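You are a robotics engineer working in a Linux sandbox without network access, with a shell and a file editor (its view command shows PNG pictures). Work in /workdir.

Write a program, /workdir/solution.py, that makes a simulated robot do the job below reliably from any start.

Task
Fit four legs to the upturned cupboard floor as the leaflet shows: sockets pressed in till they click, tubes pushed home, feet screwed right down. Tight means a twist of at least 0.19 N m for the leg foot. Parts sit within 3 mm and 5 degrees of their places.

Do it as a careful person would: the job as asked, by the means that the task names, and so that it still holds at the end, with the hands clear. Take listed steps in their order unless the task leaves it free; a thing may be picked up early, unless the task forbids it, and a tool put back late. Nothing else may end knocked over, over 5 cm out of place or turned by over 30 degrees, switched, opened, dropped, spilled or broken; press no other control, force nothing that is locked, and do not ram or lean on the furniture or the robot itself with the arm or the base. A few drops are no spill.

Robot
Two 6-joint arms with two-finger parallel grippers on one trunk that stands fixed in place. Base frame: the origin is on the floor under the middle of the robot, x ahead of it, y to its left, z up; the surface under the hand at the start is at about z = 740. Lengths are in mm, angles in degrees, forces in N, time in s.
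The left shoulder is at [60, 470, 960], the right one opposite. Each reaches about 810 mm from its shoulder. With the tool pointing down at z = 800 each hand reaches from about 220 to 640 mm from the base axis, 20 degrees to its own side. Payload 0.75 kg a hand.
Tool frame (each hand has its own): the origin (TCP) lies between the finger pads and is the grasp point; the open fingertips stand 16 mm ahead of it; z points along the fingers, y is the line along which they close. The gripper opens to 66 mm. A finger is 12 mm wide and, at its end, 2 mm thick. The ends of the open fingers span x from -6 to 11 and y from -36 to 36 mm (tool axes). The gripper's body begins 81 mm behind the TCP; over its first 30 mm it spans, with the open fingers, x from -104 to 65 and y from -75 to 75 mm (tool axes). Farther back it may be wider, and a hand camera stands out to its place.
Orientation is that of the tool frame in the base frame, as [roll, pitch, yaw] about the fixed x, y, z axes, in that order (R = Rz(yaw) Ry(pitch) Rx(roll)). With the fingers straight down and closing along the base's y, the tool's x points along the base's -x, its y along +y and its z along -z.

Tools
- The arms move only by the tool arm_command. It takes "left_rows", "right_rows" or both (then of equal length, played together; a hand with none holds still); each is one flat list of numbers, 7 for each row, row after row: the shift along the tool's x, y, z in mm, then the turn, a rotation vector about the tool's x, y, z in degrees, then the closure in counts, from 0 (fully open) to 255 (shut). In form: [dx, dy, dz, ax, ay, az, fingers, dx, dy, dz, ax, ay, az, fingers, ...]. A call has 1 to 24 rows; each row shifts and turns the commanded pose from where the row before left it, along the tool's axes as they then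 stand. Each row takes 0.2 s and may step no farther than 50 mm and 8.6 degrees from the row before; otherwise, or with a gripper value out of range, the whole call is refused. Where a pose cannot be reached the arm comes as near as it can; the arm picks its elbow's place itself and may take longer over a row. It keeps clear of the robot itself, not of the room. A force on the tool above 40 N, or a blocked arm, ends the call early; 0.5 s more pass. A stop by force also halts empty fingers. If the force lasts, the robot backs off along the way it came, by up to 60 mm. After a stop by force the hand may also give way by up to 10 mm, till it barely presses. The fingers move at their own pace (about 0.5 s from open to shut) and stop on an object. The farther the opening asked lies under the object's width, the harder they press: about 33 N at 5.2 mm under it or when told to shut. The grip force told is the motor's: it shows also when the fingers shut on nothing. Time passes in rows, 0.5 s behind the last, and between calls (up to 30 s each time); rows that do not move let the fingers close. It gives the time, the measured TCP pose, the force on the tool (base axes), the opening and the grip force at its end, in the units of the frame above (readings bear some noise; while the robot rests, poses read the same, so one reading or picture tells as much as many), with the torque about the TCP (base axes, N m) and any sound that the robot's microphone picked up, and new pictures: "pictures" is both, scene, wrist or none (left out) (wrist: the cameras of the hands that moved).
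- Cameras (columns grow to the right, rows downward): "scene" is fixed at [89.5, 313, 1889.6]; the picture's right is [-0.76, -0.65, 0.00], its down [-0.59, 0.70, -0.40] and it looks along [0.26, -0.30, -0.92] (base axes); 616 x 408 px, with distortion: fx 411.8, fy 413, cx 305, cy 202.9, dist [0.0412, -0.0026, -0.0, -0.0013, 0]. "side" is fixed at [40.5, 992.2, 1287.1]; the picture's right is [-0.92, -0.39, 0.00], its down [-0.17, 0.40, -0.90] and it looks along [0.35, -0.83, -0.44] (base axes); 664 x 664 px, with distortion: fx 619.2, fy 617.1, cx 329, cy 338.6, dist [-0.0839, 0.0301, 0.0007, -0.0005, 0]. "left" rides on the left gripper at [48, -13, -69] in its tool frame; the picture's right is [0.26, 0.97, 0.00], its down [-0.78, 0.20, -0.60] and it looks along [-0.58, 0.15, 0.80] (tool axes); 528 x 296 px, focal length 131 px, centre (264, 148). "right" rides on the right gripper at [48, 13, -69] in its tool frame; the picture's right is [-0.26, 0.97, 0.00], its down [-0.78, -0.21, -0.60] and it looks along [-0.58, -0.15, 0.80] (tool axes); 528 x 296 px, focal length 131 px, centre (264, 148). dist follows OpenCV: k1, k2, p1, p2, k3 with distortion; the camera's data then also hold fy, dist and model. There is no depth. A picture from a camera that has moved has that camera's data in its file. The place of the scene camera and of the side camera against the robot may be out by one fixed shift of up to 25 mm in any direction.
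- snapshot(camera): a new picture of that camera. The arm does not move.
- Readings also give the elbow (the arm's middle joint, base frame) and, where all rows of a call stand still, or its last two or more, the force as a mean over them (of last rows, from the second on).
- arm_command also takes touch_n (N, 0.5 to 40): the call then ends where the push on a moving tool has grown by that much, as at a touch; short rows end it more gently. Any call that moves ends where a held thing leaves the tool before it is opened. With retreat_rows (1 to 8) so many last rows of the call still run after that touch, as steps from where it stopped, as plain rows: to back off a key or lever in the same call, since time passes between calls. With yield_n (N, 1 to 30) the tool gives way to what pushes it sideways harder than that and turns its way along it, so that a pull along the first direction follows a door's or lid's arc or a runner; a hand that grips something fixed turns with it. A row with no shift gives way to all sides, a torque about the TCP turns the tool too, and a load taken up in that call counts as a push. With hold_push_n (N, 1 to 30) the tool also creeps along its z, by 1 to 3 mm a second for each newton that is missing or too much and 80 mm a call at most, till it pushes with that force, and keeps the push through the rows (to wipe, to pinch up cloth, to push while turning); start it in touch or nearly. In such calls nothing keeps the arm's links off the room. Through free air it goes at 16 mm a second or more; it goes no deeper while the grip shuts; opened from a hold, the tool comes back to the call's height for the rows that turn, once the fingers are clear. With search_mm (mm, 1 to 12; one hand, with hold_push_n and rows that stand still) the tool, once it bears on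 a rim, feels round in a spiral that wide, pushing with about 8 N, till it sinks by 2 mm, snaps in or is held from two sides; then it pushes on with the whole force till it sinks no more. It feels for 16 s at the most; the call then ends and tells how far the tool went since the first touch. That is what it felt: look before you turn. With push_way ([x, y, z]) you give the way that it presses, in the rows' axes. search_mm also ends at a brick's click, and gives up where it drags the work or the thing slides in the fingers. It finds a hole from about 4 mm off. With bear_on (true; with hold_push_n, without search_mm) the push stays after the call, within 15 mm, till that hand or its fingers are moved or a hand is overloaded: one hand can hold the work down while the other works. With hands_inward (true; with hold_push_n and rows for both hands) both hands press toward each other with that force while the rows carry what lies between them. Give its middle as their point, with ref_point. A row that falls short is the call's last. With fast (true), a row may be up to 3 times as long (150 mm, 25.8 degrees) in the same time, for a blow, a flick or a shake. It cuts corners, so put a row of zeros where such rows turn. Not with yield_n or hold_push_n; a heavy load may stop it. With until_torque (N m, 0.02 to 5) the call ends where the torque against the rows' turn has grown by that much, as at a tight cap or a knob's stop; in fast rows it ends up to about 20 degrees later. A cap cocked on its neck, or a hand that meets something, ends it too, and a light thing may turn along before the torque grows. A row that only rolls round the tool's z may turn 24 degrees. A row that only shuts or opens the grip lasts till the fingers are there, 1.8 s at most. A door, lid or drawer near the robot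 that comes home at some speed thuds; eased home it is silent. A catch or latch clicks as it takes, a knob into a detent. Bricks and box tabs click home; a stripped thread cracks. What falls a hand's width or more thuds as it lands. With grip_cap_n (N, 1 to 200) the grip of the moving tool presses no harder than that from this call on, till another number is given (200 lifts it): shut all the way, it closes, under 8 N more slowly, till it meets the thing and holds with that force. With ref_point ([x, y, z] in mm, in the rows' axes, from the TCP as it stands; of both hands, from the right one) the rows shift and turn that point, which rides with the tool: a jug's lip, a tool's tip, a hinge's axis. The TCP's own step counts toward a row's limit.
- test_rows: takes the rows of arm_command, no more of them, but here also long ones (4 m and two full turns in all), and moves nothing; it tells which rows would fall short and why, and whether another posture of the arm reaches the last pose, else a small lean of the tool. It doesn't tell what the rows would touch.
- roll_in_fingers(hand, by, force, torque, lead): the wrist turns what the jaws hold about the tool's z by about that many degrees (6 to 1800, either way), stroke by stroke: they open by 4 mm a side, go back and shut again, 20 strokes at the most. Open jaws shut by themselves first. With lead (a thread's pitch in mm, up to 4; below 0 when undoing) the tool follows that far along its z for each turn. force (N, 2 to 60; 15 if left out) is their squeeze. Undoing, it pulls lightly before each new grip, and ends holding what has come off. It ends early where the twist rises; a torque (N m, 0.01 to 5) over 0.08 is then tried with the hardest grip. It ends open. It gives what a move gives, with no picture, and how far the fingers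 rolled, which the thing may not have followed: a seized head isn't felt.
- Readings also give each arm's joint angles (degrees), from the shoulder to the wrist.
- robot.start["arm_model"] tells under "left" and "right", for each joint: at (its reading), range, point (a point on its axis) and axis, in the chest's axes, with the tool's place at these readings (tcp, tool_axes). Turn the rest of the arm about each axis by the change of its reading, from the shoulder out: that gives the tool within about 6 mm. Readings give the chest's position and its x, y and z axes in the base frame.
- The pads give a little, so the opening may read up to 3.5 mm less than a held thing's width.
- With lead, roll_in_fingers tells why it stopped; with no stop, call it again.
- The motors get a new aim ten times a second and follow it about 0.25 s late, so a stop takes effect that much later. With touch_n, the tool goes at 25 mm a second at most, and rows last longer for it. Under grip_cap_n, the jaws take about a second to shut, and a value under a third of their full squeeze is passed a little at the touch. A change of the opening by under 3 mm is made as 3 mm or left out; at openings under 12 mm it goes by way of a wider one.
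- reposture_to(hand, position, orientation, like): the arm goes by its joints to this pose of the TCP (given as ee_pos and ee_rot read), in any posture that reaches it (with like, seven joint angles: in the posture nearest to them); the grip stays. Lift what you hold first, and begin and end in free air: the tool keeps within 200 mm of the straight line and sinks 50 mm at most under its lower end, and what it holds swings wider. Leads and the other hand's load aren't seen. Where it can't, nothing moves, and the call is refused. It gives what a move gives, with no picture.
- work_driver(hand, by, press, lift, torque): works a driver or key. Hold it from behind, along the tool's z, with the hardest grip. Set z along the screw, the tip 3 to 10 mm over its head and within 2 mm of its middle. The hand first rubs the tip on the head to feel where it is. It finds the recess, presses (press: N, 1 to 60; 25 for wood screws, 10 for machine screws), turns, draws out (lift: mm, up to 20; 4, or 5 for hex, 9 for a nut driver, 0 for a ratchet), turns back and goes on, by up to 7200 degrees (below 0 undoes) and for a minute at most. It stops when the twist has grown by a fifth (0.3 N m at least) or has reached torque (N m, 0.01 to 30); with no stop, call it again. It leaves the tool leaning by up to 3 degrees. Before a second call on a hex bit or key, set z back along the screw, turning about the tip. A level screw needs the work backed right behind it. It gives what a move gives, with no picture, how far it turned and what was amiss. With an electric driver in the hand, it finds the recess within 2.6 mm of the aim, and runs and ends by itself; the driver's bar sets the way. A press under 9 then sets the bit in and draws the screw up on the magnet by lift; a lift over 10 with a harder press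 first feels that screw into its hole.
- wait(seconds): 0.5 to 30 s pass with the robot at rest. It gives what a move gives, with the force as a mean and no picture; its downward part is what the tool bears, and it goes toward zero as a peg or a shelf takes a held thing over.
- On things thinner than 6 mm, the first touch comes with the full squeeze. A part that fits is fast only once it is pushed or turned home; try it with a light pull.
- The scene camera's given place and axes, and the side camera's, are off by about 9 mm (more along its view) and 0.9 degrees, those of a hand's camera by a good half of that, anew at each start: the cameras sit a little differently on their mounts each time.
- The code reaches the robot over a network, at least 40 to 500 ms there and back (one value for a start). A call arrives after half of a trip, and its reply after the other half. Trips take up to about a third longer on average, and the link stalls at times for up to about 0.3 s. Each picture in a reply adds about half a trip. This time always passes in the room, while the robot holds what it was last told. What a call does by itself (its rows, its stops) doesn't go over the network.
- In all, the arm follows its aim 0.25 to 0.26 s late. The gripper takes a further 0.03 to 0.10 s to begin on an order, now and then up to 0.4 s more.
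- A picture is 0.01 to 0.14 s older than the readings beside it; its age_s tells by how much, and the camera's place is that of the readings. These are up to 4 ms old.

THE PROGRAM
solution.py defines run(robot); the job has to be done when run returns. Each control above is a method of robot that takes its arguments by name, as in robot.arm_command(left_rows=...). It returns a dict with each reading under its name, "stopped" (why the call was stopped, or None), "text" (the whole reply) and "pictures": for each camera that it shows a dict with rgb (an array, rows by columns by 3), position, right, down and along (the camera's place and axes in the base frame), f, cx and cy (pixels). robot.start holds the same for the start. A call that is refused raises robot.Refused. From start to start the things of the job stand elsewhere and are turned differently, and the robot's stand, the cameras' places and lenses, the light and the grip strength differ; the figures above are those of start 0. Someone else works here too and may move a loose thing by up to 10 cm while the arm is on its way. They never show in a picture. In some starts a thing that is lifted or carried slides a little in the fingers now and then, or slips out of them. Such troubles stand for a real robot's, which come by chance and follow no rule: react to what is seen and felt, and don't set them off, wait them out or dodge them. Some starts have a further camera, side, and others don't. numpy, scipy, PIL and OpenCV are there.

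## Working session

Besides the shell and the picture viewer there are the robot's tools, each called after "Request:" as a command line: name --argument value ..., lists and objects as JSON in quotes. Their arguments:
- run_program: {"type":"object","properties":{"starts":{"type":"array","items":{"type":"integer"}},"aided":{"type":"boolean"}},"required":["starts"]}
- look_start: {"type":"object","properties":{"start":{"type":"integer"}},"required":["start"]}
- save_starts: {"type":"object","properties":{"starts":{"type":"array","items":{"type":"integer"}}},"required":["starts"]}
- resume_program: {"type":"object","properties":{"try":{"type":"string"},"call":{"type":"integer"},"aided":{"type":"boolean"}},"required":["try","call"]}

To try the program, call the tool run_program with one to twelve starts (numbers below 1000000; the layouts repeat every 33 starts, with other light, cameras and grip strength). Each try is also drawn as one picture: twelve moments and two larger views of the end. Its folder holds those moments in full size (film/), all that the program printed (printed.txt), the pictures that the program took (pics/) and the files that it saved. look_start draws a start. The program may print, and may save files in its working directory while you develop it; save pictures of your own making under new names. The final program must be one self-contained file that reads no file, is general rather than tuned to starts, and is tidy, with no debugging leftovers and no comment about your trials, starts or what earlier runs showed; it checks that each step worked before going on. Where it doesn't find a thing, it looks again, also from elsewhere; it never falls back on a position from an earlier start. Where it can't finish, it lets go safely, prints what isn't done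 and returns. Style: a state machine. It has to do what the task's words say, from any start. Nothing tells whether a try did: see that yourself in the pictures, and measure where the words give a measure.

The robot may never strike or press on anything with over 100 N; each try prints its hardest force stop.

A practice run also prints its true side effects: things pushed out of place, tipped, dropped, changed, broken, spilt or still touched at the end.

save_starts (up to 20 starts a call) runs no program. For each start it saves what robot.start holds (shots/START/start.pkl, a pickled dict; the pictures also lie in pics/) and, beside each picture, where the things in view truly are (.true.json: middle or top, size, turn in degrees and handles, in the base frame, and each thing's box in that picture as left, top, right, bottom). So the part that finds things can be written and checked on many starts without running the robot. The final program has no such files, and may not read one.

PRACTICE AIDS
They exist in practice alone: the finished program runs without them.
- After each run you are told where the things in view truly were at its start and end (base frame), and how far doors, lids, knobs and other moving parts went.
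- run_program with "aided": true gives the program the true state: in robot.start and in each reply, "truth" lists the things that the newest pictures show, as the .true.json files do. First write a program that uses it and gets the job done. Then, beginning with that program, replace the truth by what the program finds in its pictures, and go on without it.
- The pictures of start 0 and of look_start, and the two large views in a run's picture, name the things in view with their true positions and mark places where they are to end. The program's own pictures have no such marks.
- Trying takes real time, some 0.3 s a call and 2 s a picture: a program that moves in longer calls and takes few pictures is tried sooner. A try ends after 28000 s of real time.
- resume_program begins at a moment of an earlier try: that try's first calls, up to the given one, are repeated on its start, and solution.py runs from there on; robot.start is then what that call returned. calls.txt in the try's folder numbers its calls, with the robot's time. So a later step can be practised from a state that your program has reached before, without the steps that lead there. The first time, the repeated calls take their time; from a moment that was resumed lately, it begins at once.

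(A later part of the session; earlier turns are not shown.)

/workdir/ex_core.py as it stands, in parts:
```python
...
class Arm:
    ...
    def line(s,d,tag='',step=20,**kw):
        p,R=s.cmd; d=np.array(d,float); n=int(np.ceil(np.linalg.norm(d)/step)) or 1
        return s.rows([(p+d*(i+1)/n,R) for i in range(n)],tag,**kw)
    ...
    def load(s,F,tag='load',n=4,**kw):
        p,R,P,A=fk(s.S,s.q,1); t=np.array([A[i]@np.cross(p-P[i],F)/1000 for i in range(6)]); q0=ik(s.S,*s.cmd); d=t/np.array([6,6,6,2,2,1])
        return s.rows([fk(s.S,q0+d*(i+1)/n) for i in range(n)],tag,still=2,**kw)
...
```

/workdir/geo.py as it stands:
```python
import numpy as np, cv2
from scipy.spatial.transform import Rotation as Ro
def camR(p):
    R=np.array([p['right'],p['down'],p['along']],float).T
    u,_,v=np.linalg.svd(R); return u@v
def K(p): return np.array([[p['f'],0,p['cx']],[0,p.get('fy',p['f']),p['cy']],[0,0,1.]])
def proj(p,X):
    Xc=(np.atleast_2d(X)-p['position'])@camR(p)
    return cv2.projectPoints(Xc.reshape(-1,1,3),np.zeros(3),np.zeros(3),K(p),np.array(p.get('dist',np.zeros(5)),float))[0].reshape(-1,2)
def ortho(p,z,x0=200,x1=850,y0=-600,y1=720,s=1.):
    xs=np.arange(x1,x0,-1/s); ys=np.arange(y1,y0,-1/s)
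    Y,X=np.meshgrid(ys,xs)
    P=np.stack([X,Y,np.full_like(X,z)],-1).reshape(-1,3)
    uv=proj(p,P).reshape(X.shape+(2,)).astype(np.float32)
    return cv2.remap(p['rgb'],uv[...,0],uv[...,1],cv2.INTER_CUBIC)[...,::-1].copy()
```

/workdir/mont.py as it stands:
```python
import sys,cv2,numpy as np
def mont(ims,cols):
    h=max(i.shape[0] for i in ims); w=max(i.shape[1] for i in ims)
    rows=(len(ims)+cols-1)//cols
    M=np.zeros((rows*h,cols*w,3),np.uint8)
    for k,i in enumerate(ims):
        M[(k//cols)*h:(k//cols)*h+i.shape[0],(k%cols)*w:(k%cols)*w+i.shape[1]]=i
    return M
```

View /workdir/v/a.png

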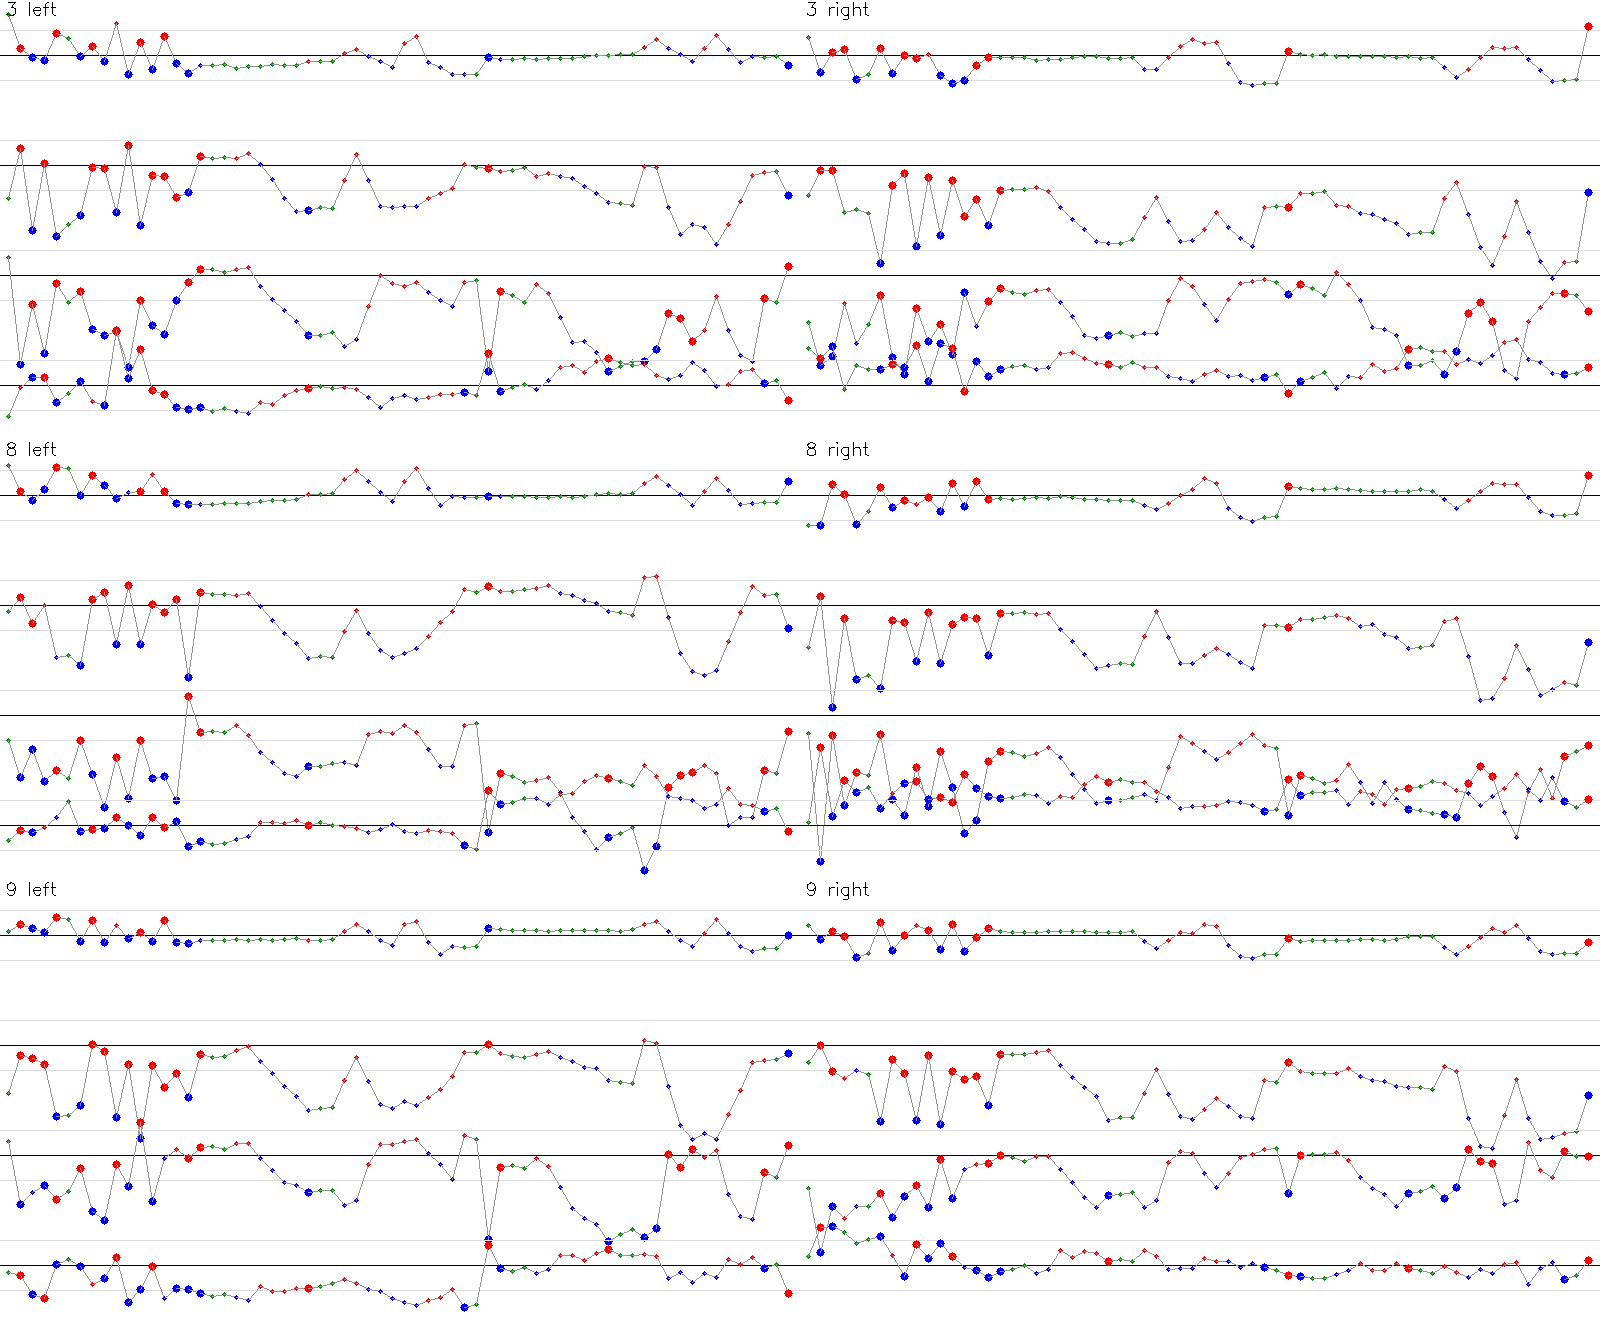

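```bash
cd /workdir && python3 - <<'E'
import pickle,numpy as np,cv2
from mont import mont
ims=[]
for st in (3,4,8,9,12,15):
    s,L=pickle.load(open('runs/024_start%d/log.pkl'%st,'rb'))
    V=[l for l in L if l and l[1] in('cal','sur')]
    for k in (1,11,25):
        l=V[k]; ims.append(l[4]['pictures'][l[0]]['rgb'][...,::-1])
cv2.imwrite('v/a.png',mont(ims,3))
E
```

```text
(no output)
```

View /workdir/v/a.png

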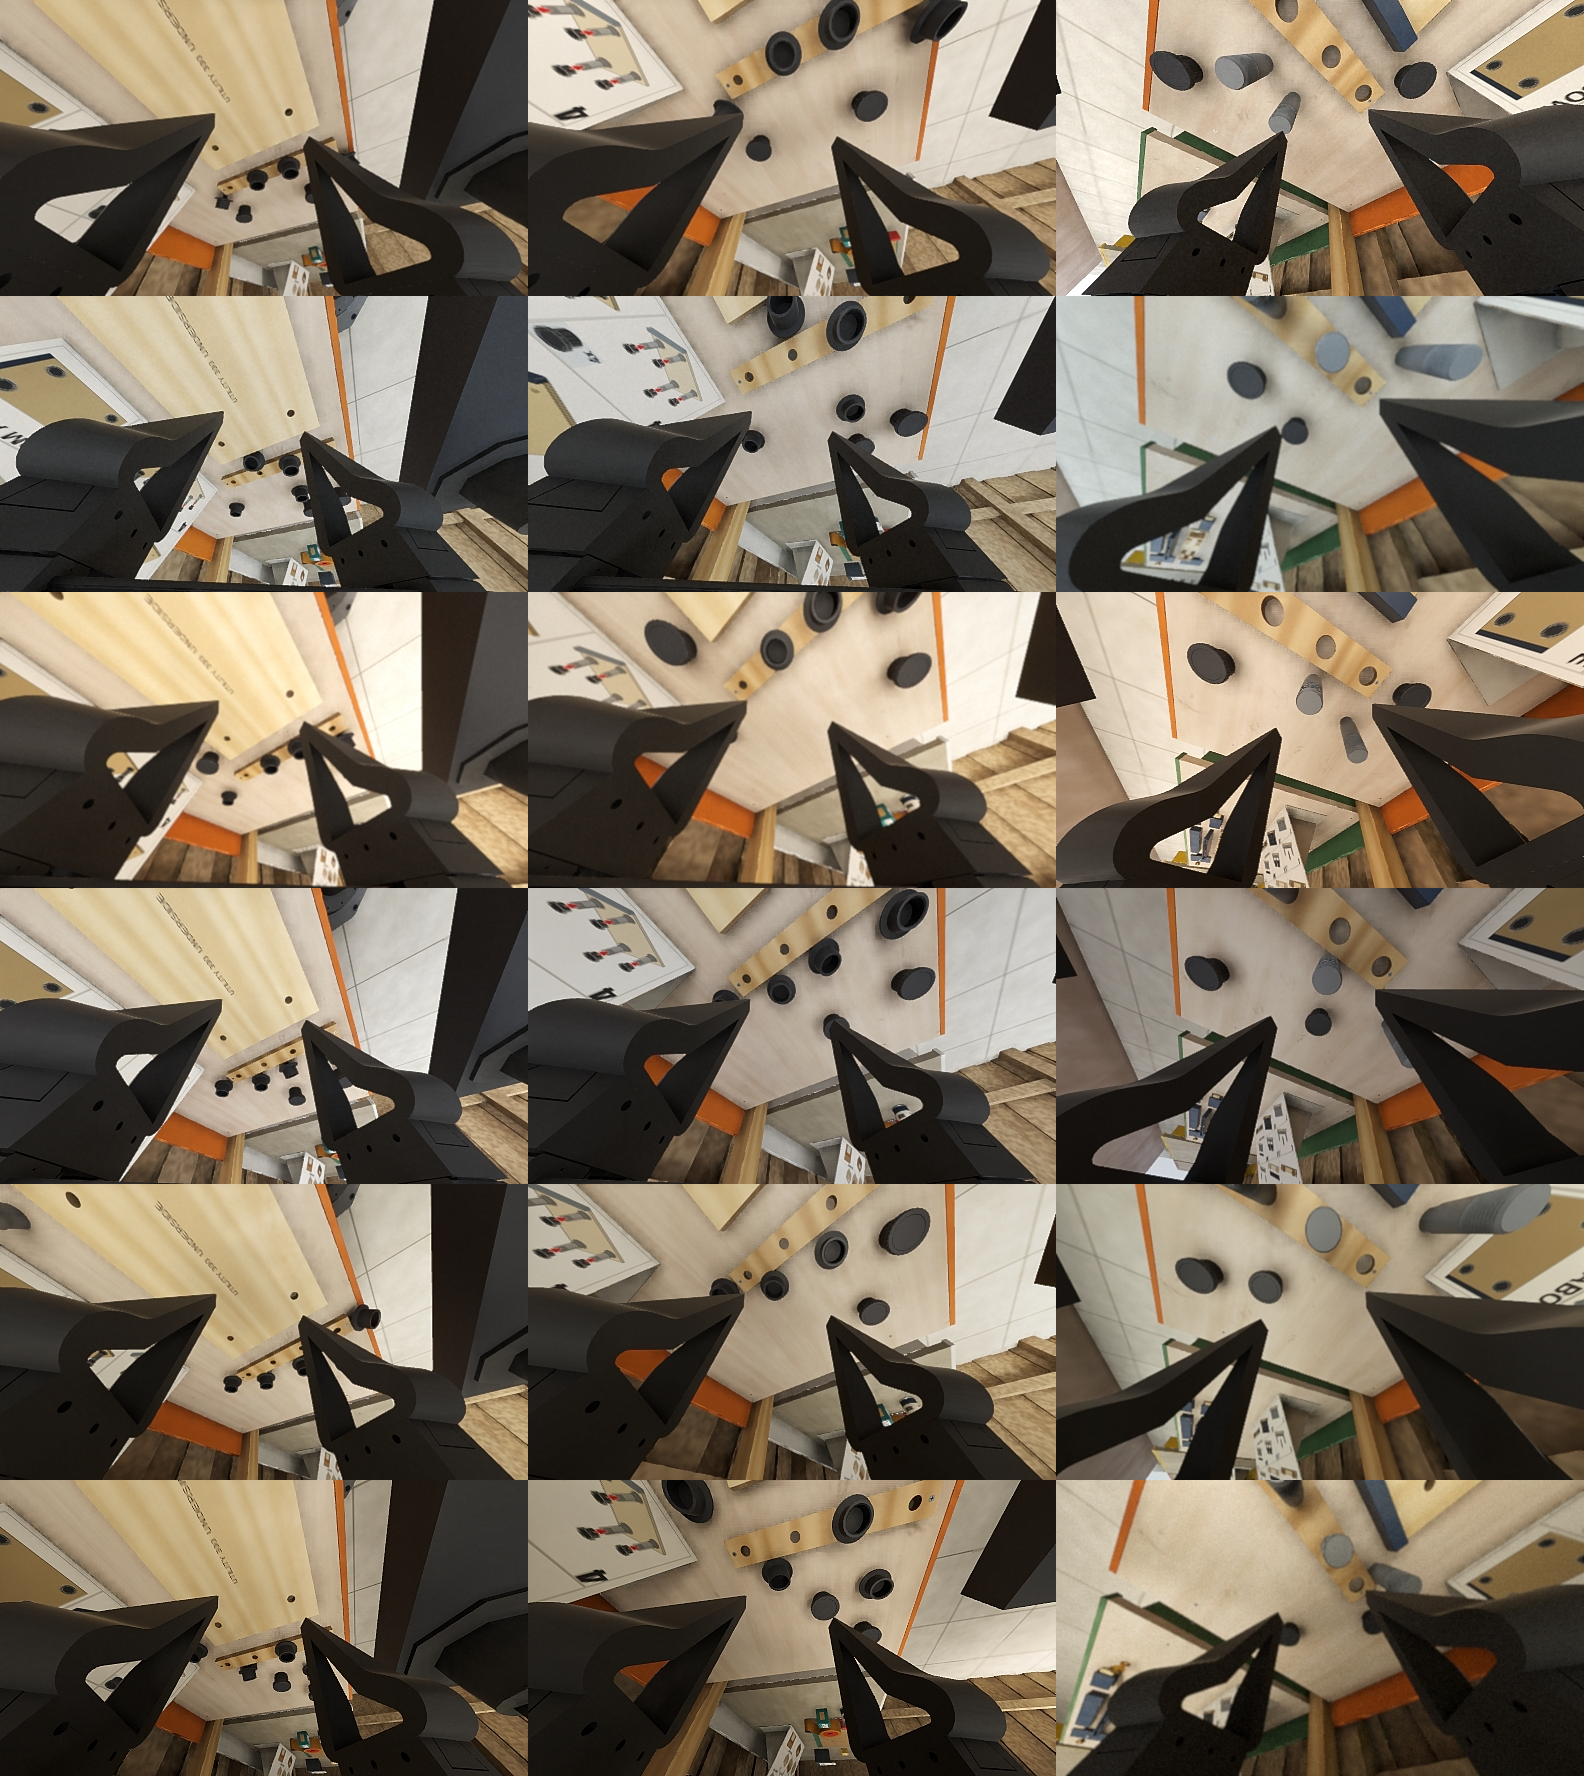

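```bash
cd /workdir && python3 - <<'E'
import pickle,numpy as np,cv2
from mont import mont
ims=[]
for st in (3,4,8,9,12,15):
    s,L=pickle.load(open('runs/024_start%d/log.pkl'%st,'rb'))
    l=[l for l in L if l and l[1]=='scene'][0]; ims.append(cv2.resize(l[4]['pictures']['scene']['rgb'][...,::-1],None,fx=1.3,fy=1.3,interpolation=cv2.INTER_CUBIC))
cv2.imwrite('v/a.png',mont(ims,2))
E
```

```text
(no output)
```

View /workdir/v/a.png

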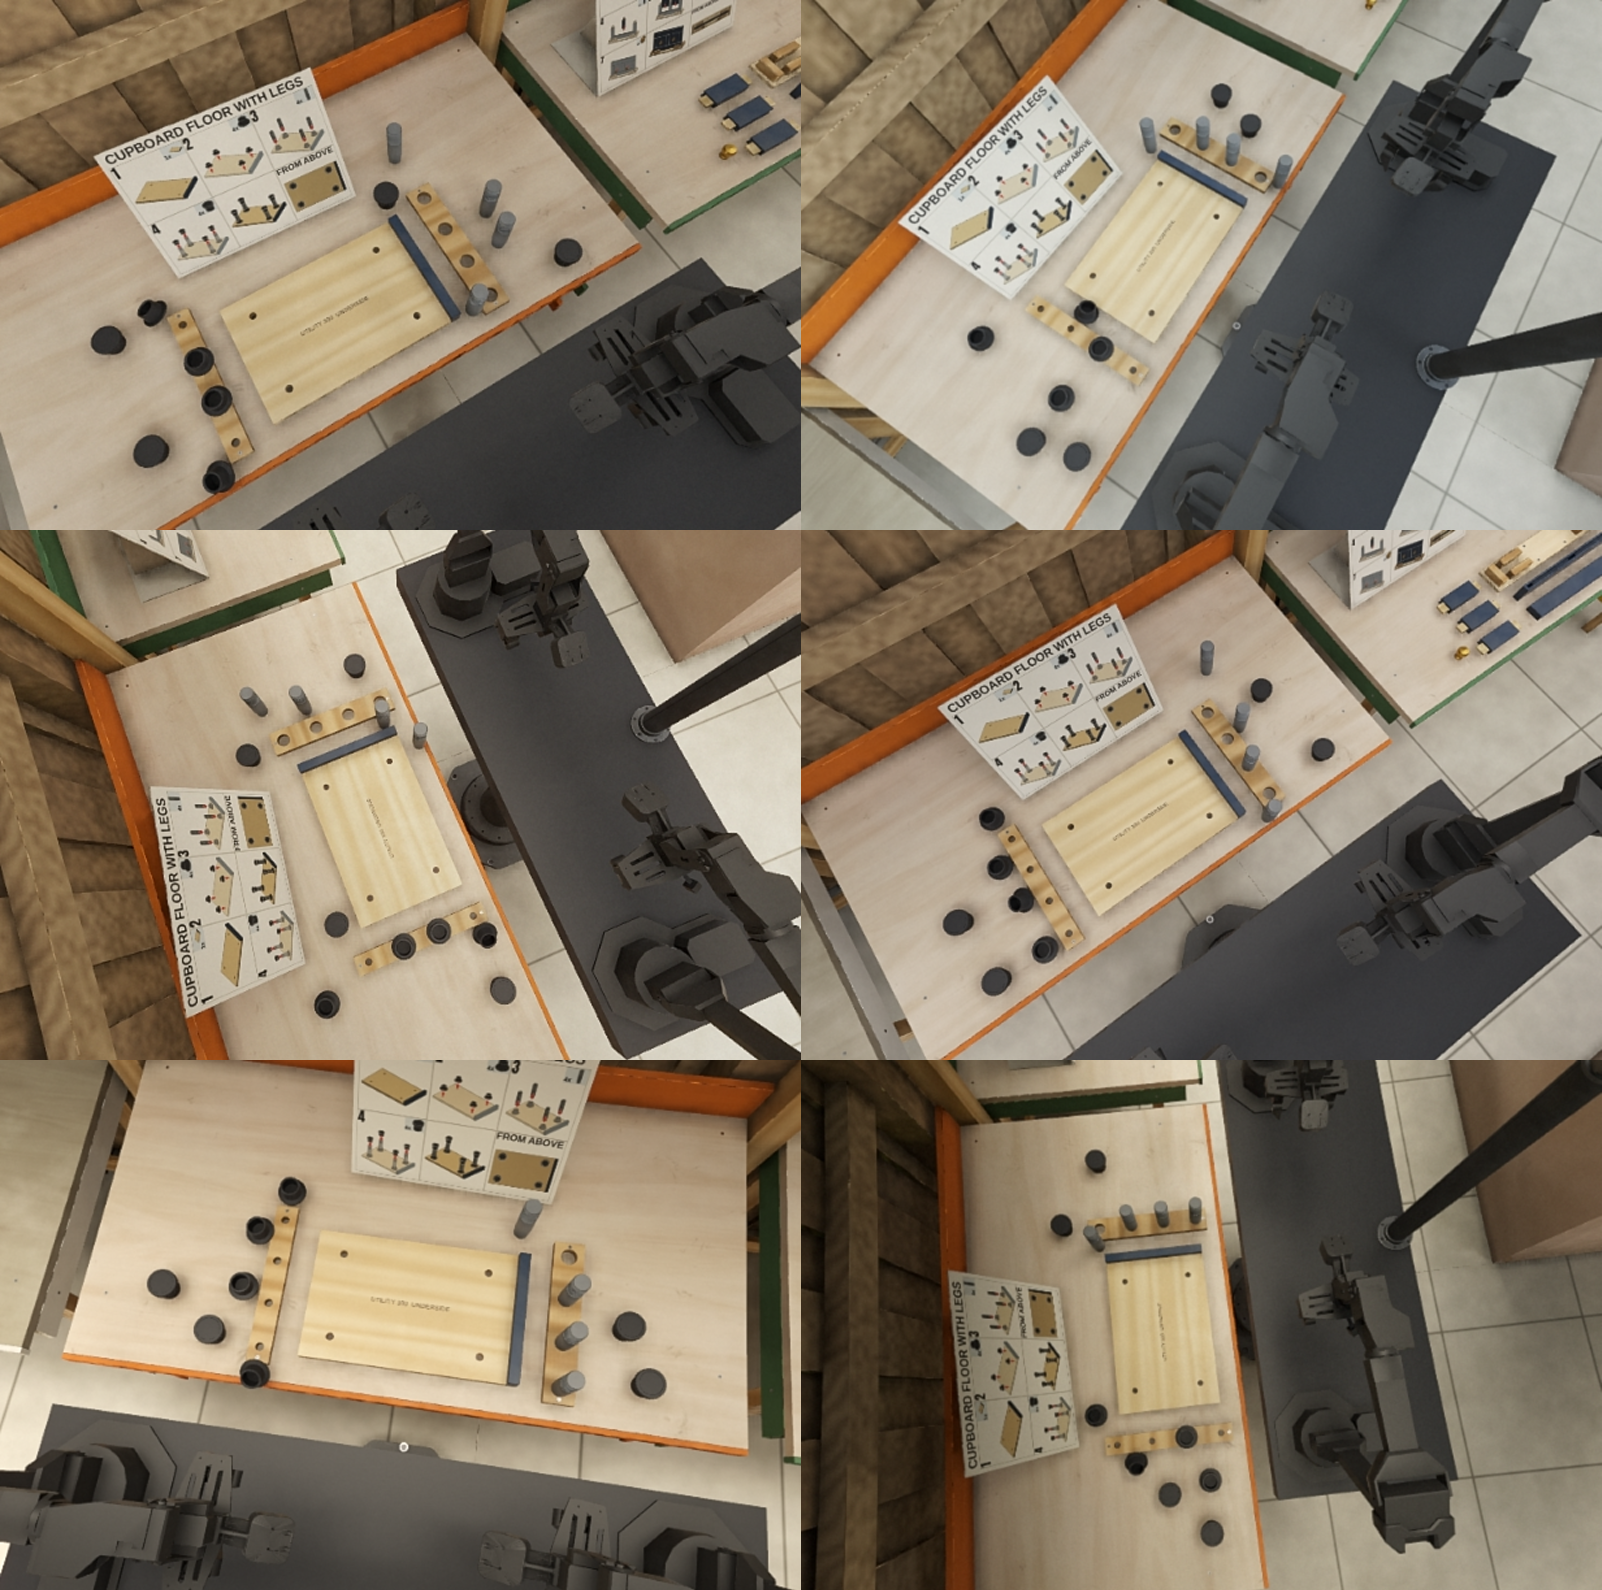

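```bash
mkdir -p /workdir/src && cd /workdir && cat > src/a_geometry.py <<'E'
"""Fits four legs (socket, tube, foot) to an upturned cupboard floor with two soft arms.

The scene camera maps the table, the hand cameras calibrate the arms on the panel and guide
every grasp and insertion, and a state machine works through the steps of the leaflet.
Lengths are in mm, angles in degrees, forces in N; poses are 4 x 4 matrices in the base frame.
"""
import itertools
from dataclasses import dataclass, field

import cv2
import numpy as np
from scipy.ndimage import map_coordinates
from scipy.optimize import least_squares
from scipy.spatial.transform import Rotation

# ---------------------------------------------------------------------------------------------
# Sizes of the things
# ---------------------------------------------------------------------------------------------

TABLE_Z = 740.0
BOARD_Z = 758.0
LIP_Z = 776.0
RACK_Z = 756.0

# The panel's frame has its origin in the middle of the board's top, with the lip towards -y.
BOARD_HALF = np.array([130.0, 200.0])
LIP_WIDTH = 22.0
HOLE_RADIUS = 7.0
HOLES = np.array([[-85.0, 145.0], [-85.0, -145.0], [85.0, 145.0], [85.0, -145.0]])

# Each part is a stack of cylinders (radius, from, to) along its axis, from its middle.
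SHAPES = {
    "socket": np.array([[7.0, -20.5, -7.5], [29.0, -7.5, -2.5], [20.0, -2.5, 20.5]]),
    "tube": np.array([[15.0, -60.0, -37.0], [17.0, -37.0, 60.0]]),
    "foot": np.array([[21.5, -20.5, 10.5], [28.0, 10.5, 20.5]]),
}
KINDS = ("socket", "tube", "foot")
FITTED_Z = {"socket": 765.5, "tube": 823.0, "foot": 878.0}

UP = np.array([0.0, 0.0, 1.0])


# ---------------------------------------------------------------------------------------------
# Geometry
# ---------------------------------------------------------------------------------------------

def unit(v):
    v = np.asarray(v, float)
    return v / (np.linalg.norm(v, axis=-1, keepdims=True) + 1e-12)


def heading(angle):
    return np.array([np.cos(np.radians(angle)), np.sin(np.radians(angle)), 0.0])


def rot_z(angle):
    c, s = np.cos(np.radians(angle)), np.sin(np.radians(angle))
    return np.array([[c, -s, 0.0], [s, c, 0.0], [0.0, 0.0, 1.0]])


def rot_y(angle):
    c, s = np.cos(np.radians(angle)), np.sin(np.radians(angle))
    return np.array([[c, 0.0, s], [0.0, 1.0, 0.0], [-s, 0.0, c]])


def from_rotvec(vector):
    return cv2.Rodrigues(np.radians(np.asarray(vector, float)))[0]


def to_rotvec(rotation):
    return Rotation.from_matrix(rotation).as_rotvec(degrees=True)


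def angle_between(a, b):
    return np.degrees(np.arccos(np.clip(unit(a) @ unit(b), -1, 1)))


def turn_onto(a, b):
    """The least rotation that takes direction a to direction b."""
    normal = np.cross(a, b)
    if np.linalg.norm(normal) < 1e-9:
        normal = np.cross(a, [1.0, 0.1, 0.0])
    return from_rotvec(unit(normal) * angle_between(a, b))


def pose(rotation=None, position=(0, 0, 0)):
    matrix = np.eye(4)
    if rotation is not None:
        matrix[:3, :3] = rotation
    matrix[:3, 3] = position
    return matrix


def inverse(frame):
    return pose(frame[:3, :3].T, -frame[:3, :3].T @ frame[:3, 3])


def transform(frame, points):
    return np.asarray(points, float) @ frame[:3, :3].T + frame[:3, 3]


def shifted(frame, offset):
    return pose(frame[:3, :3], frame[:3, 3] + offset)


def about(pivot, rotation, offset=0.0):
    """The motion that turns about a pivot and then shifts."""
    return pose(rotation, pivot - rotation @ pivot + offset)


def yaw_of(frame):
    return np.degrees(np.arctan2(frame[1, 0], frame[0, 0]))


def flat_pose(x, y, z, yaw):
    return pose(rot_z(yaw), (x, y, z))


def box_corners(low, high):
    return np.array(list(itertools.product(*zip(low, high))), float)
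E
python3 - <<'E'
import pickle,numpy as np,cv2,sys
sys.path.insert(0,'/workdir')
from geo import *
from mont import mont
ims=[]
for st in (3,8,12,15):
    s,L=pickle.load(open('/workdir/runs/024_start%d/log.pkl'%st,'rb'))
    l=[l for l in L if l and l[1]=='scene'][0]; p=l[4]['pictures']['scene']
    T=l[4]['truth']; T=T if isinstance(T,list) else T['things']
    print(st,p['position'],[(t['name'],t['centre'],t['yaw'],t['size']) for t in T if 'leg ' not in t['name']])
    im=ortho(p,740,50,1000,-800,900,.5)
    for x in range(100,1000,100): cv2.line(im,(0,(1000-x)//2),(850,(1000-x)//2),(255,0,0),1)
    for y in range(-800,900,100): cv2.line(im,((900-y)//2,0),((900-y)//2,475),(0,0,255) if y==0 else (255,0,0),1)
    ims.append(im)
cv2.imwrite('/workdir/v/a.png',mont(ims,2))
E
```

```text
3 [ 109.2  132.7 1846.5] []
8 [ 467.7   93.2 1840.7] []
12 [ 155.1  -14.7 1832.4] []
15 [ 334.9  350.  1924.8] []
```

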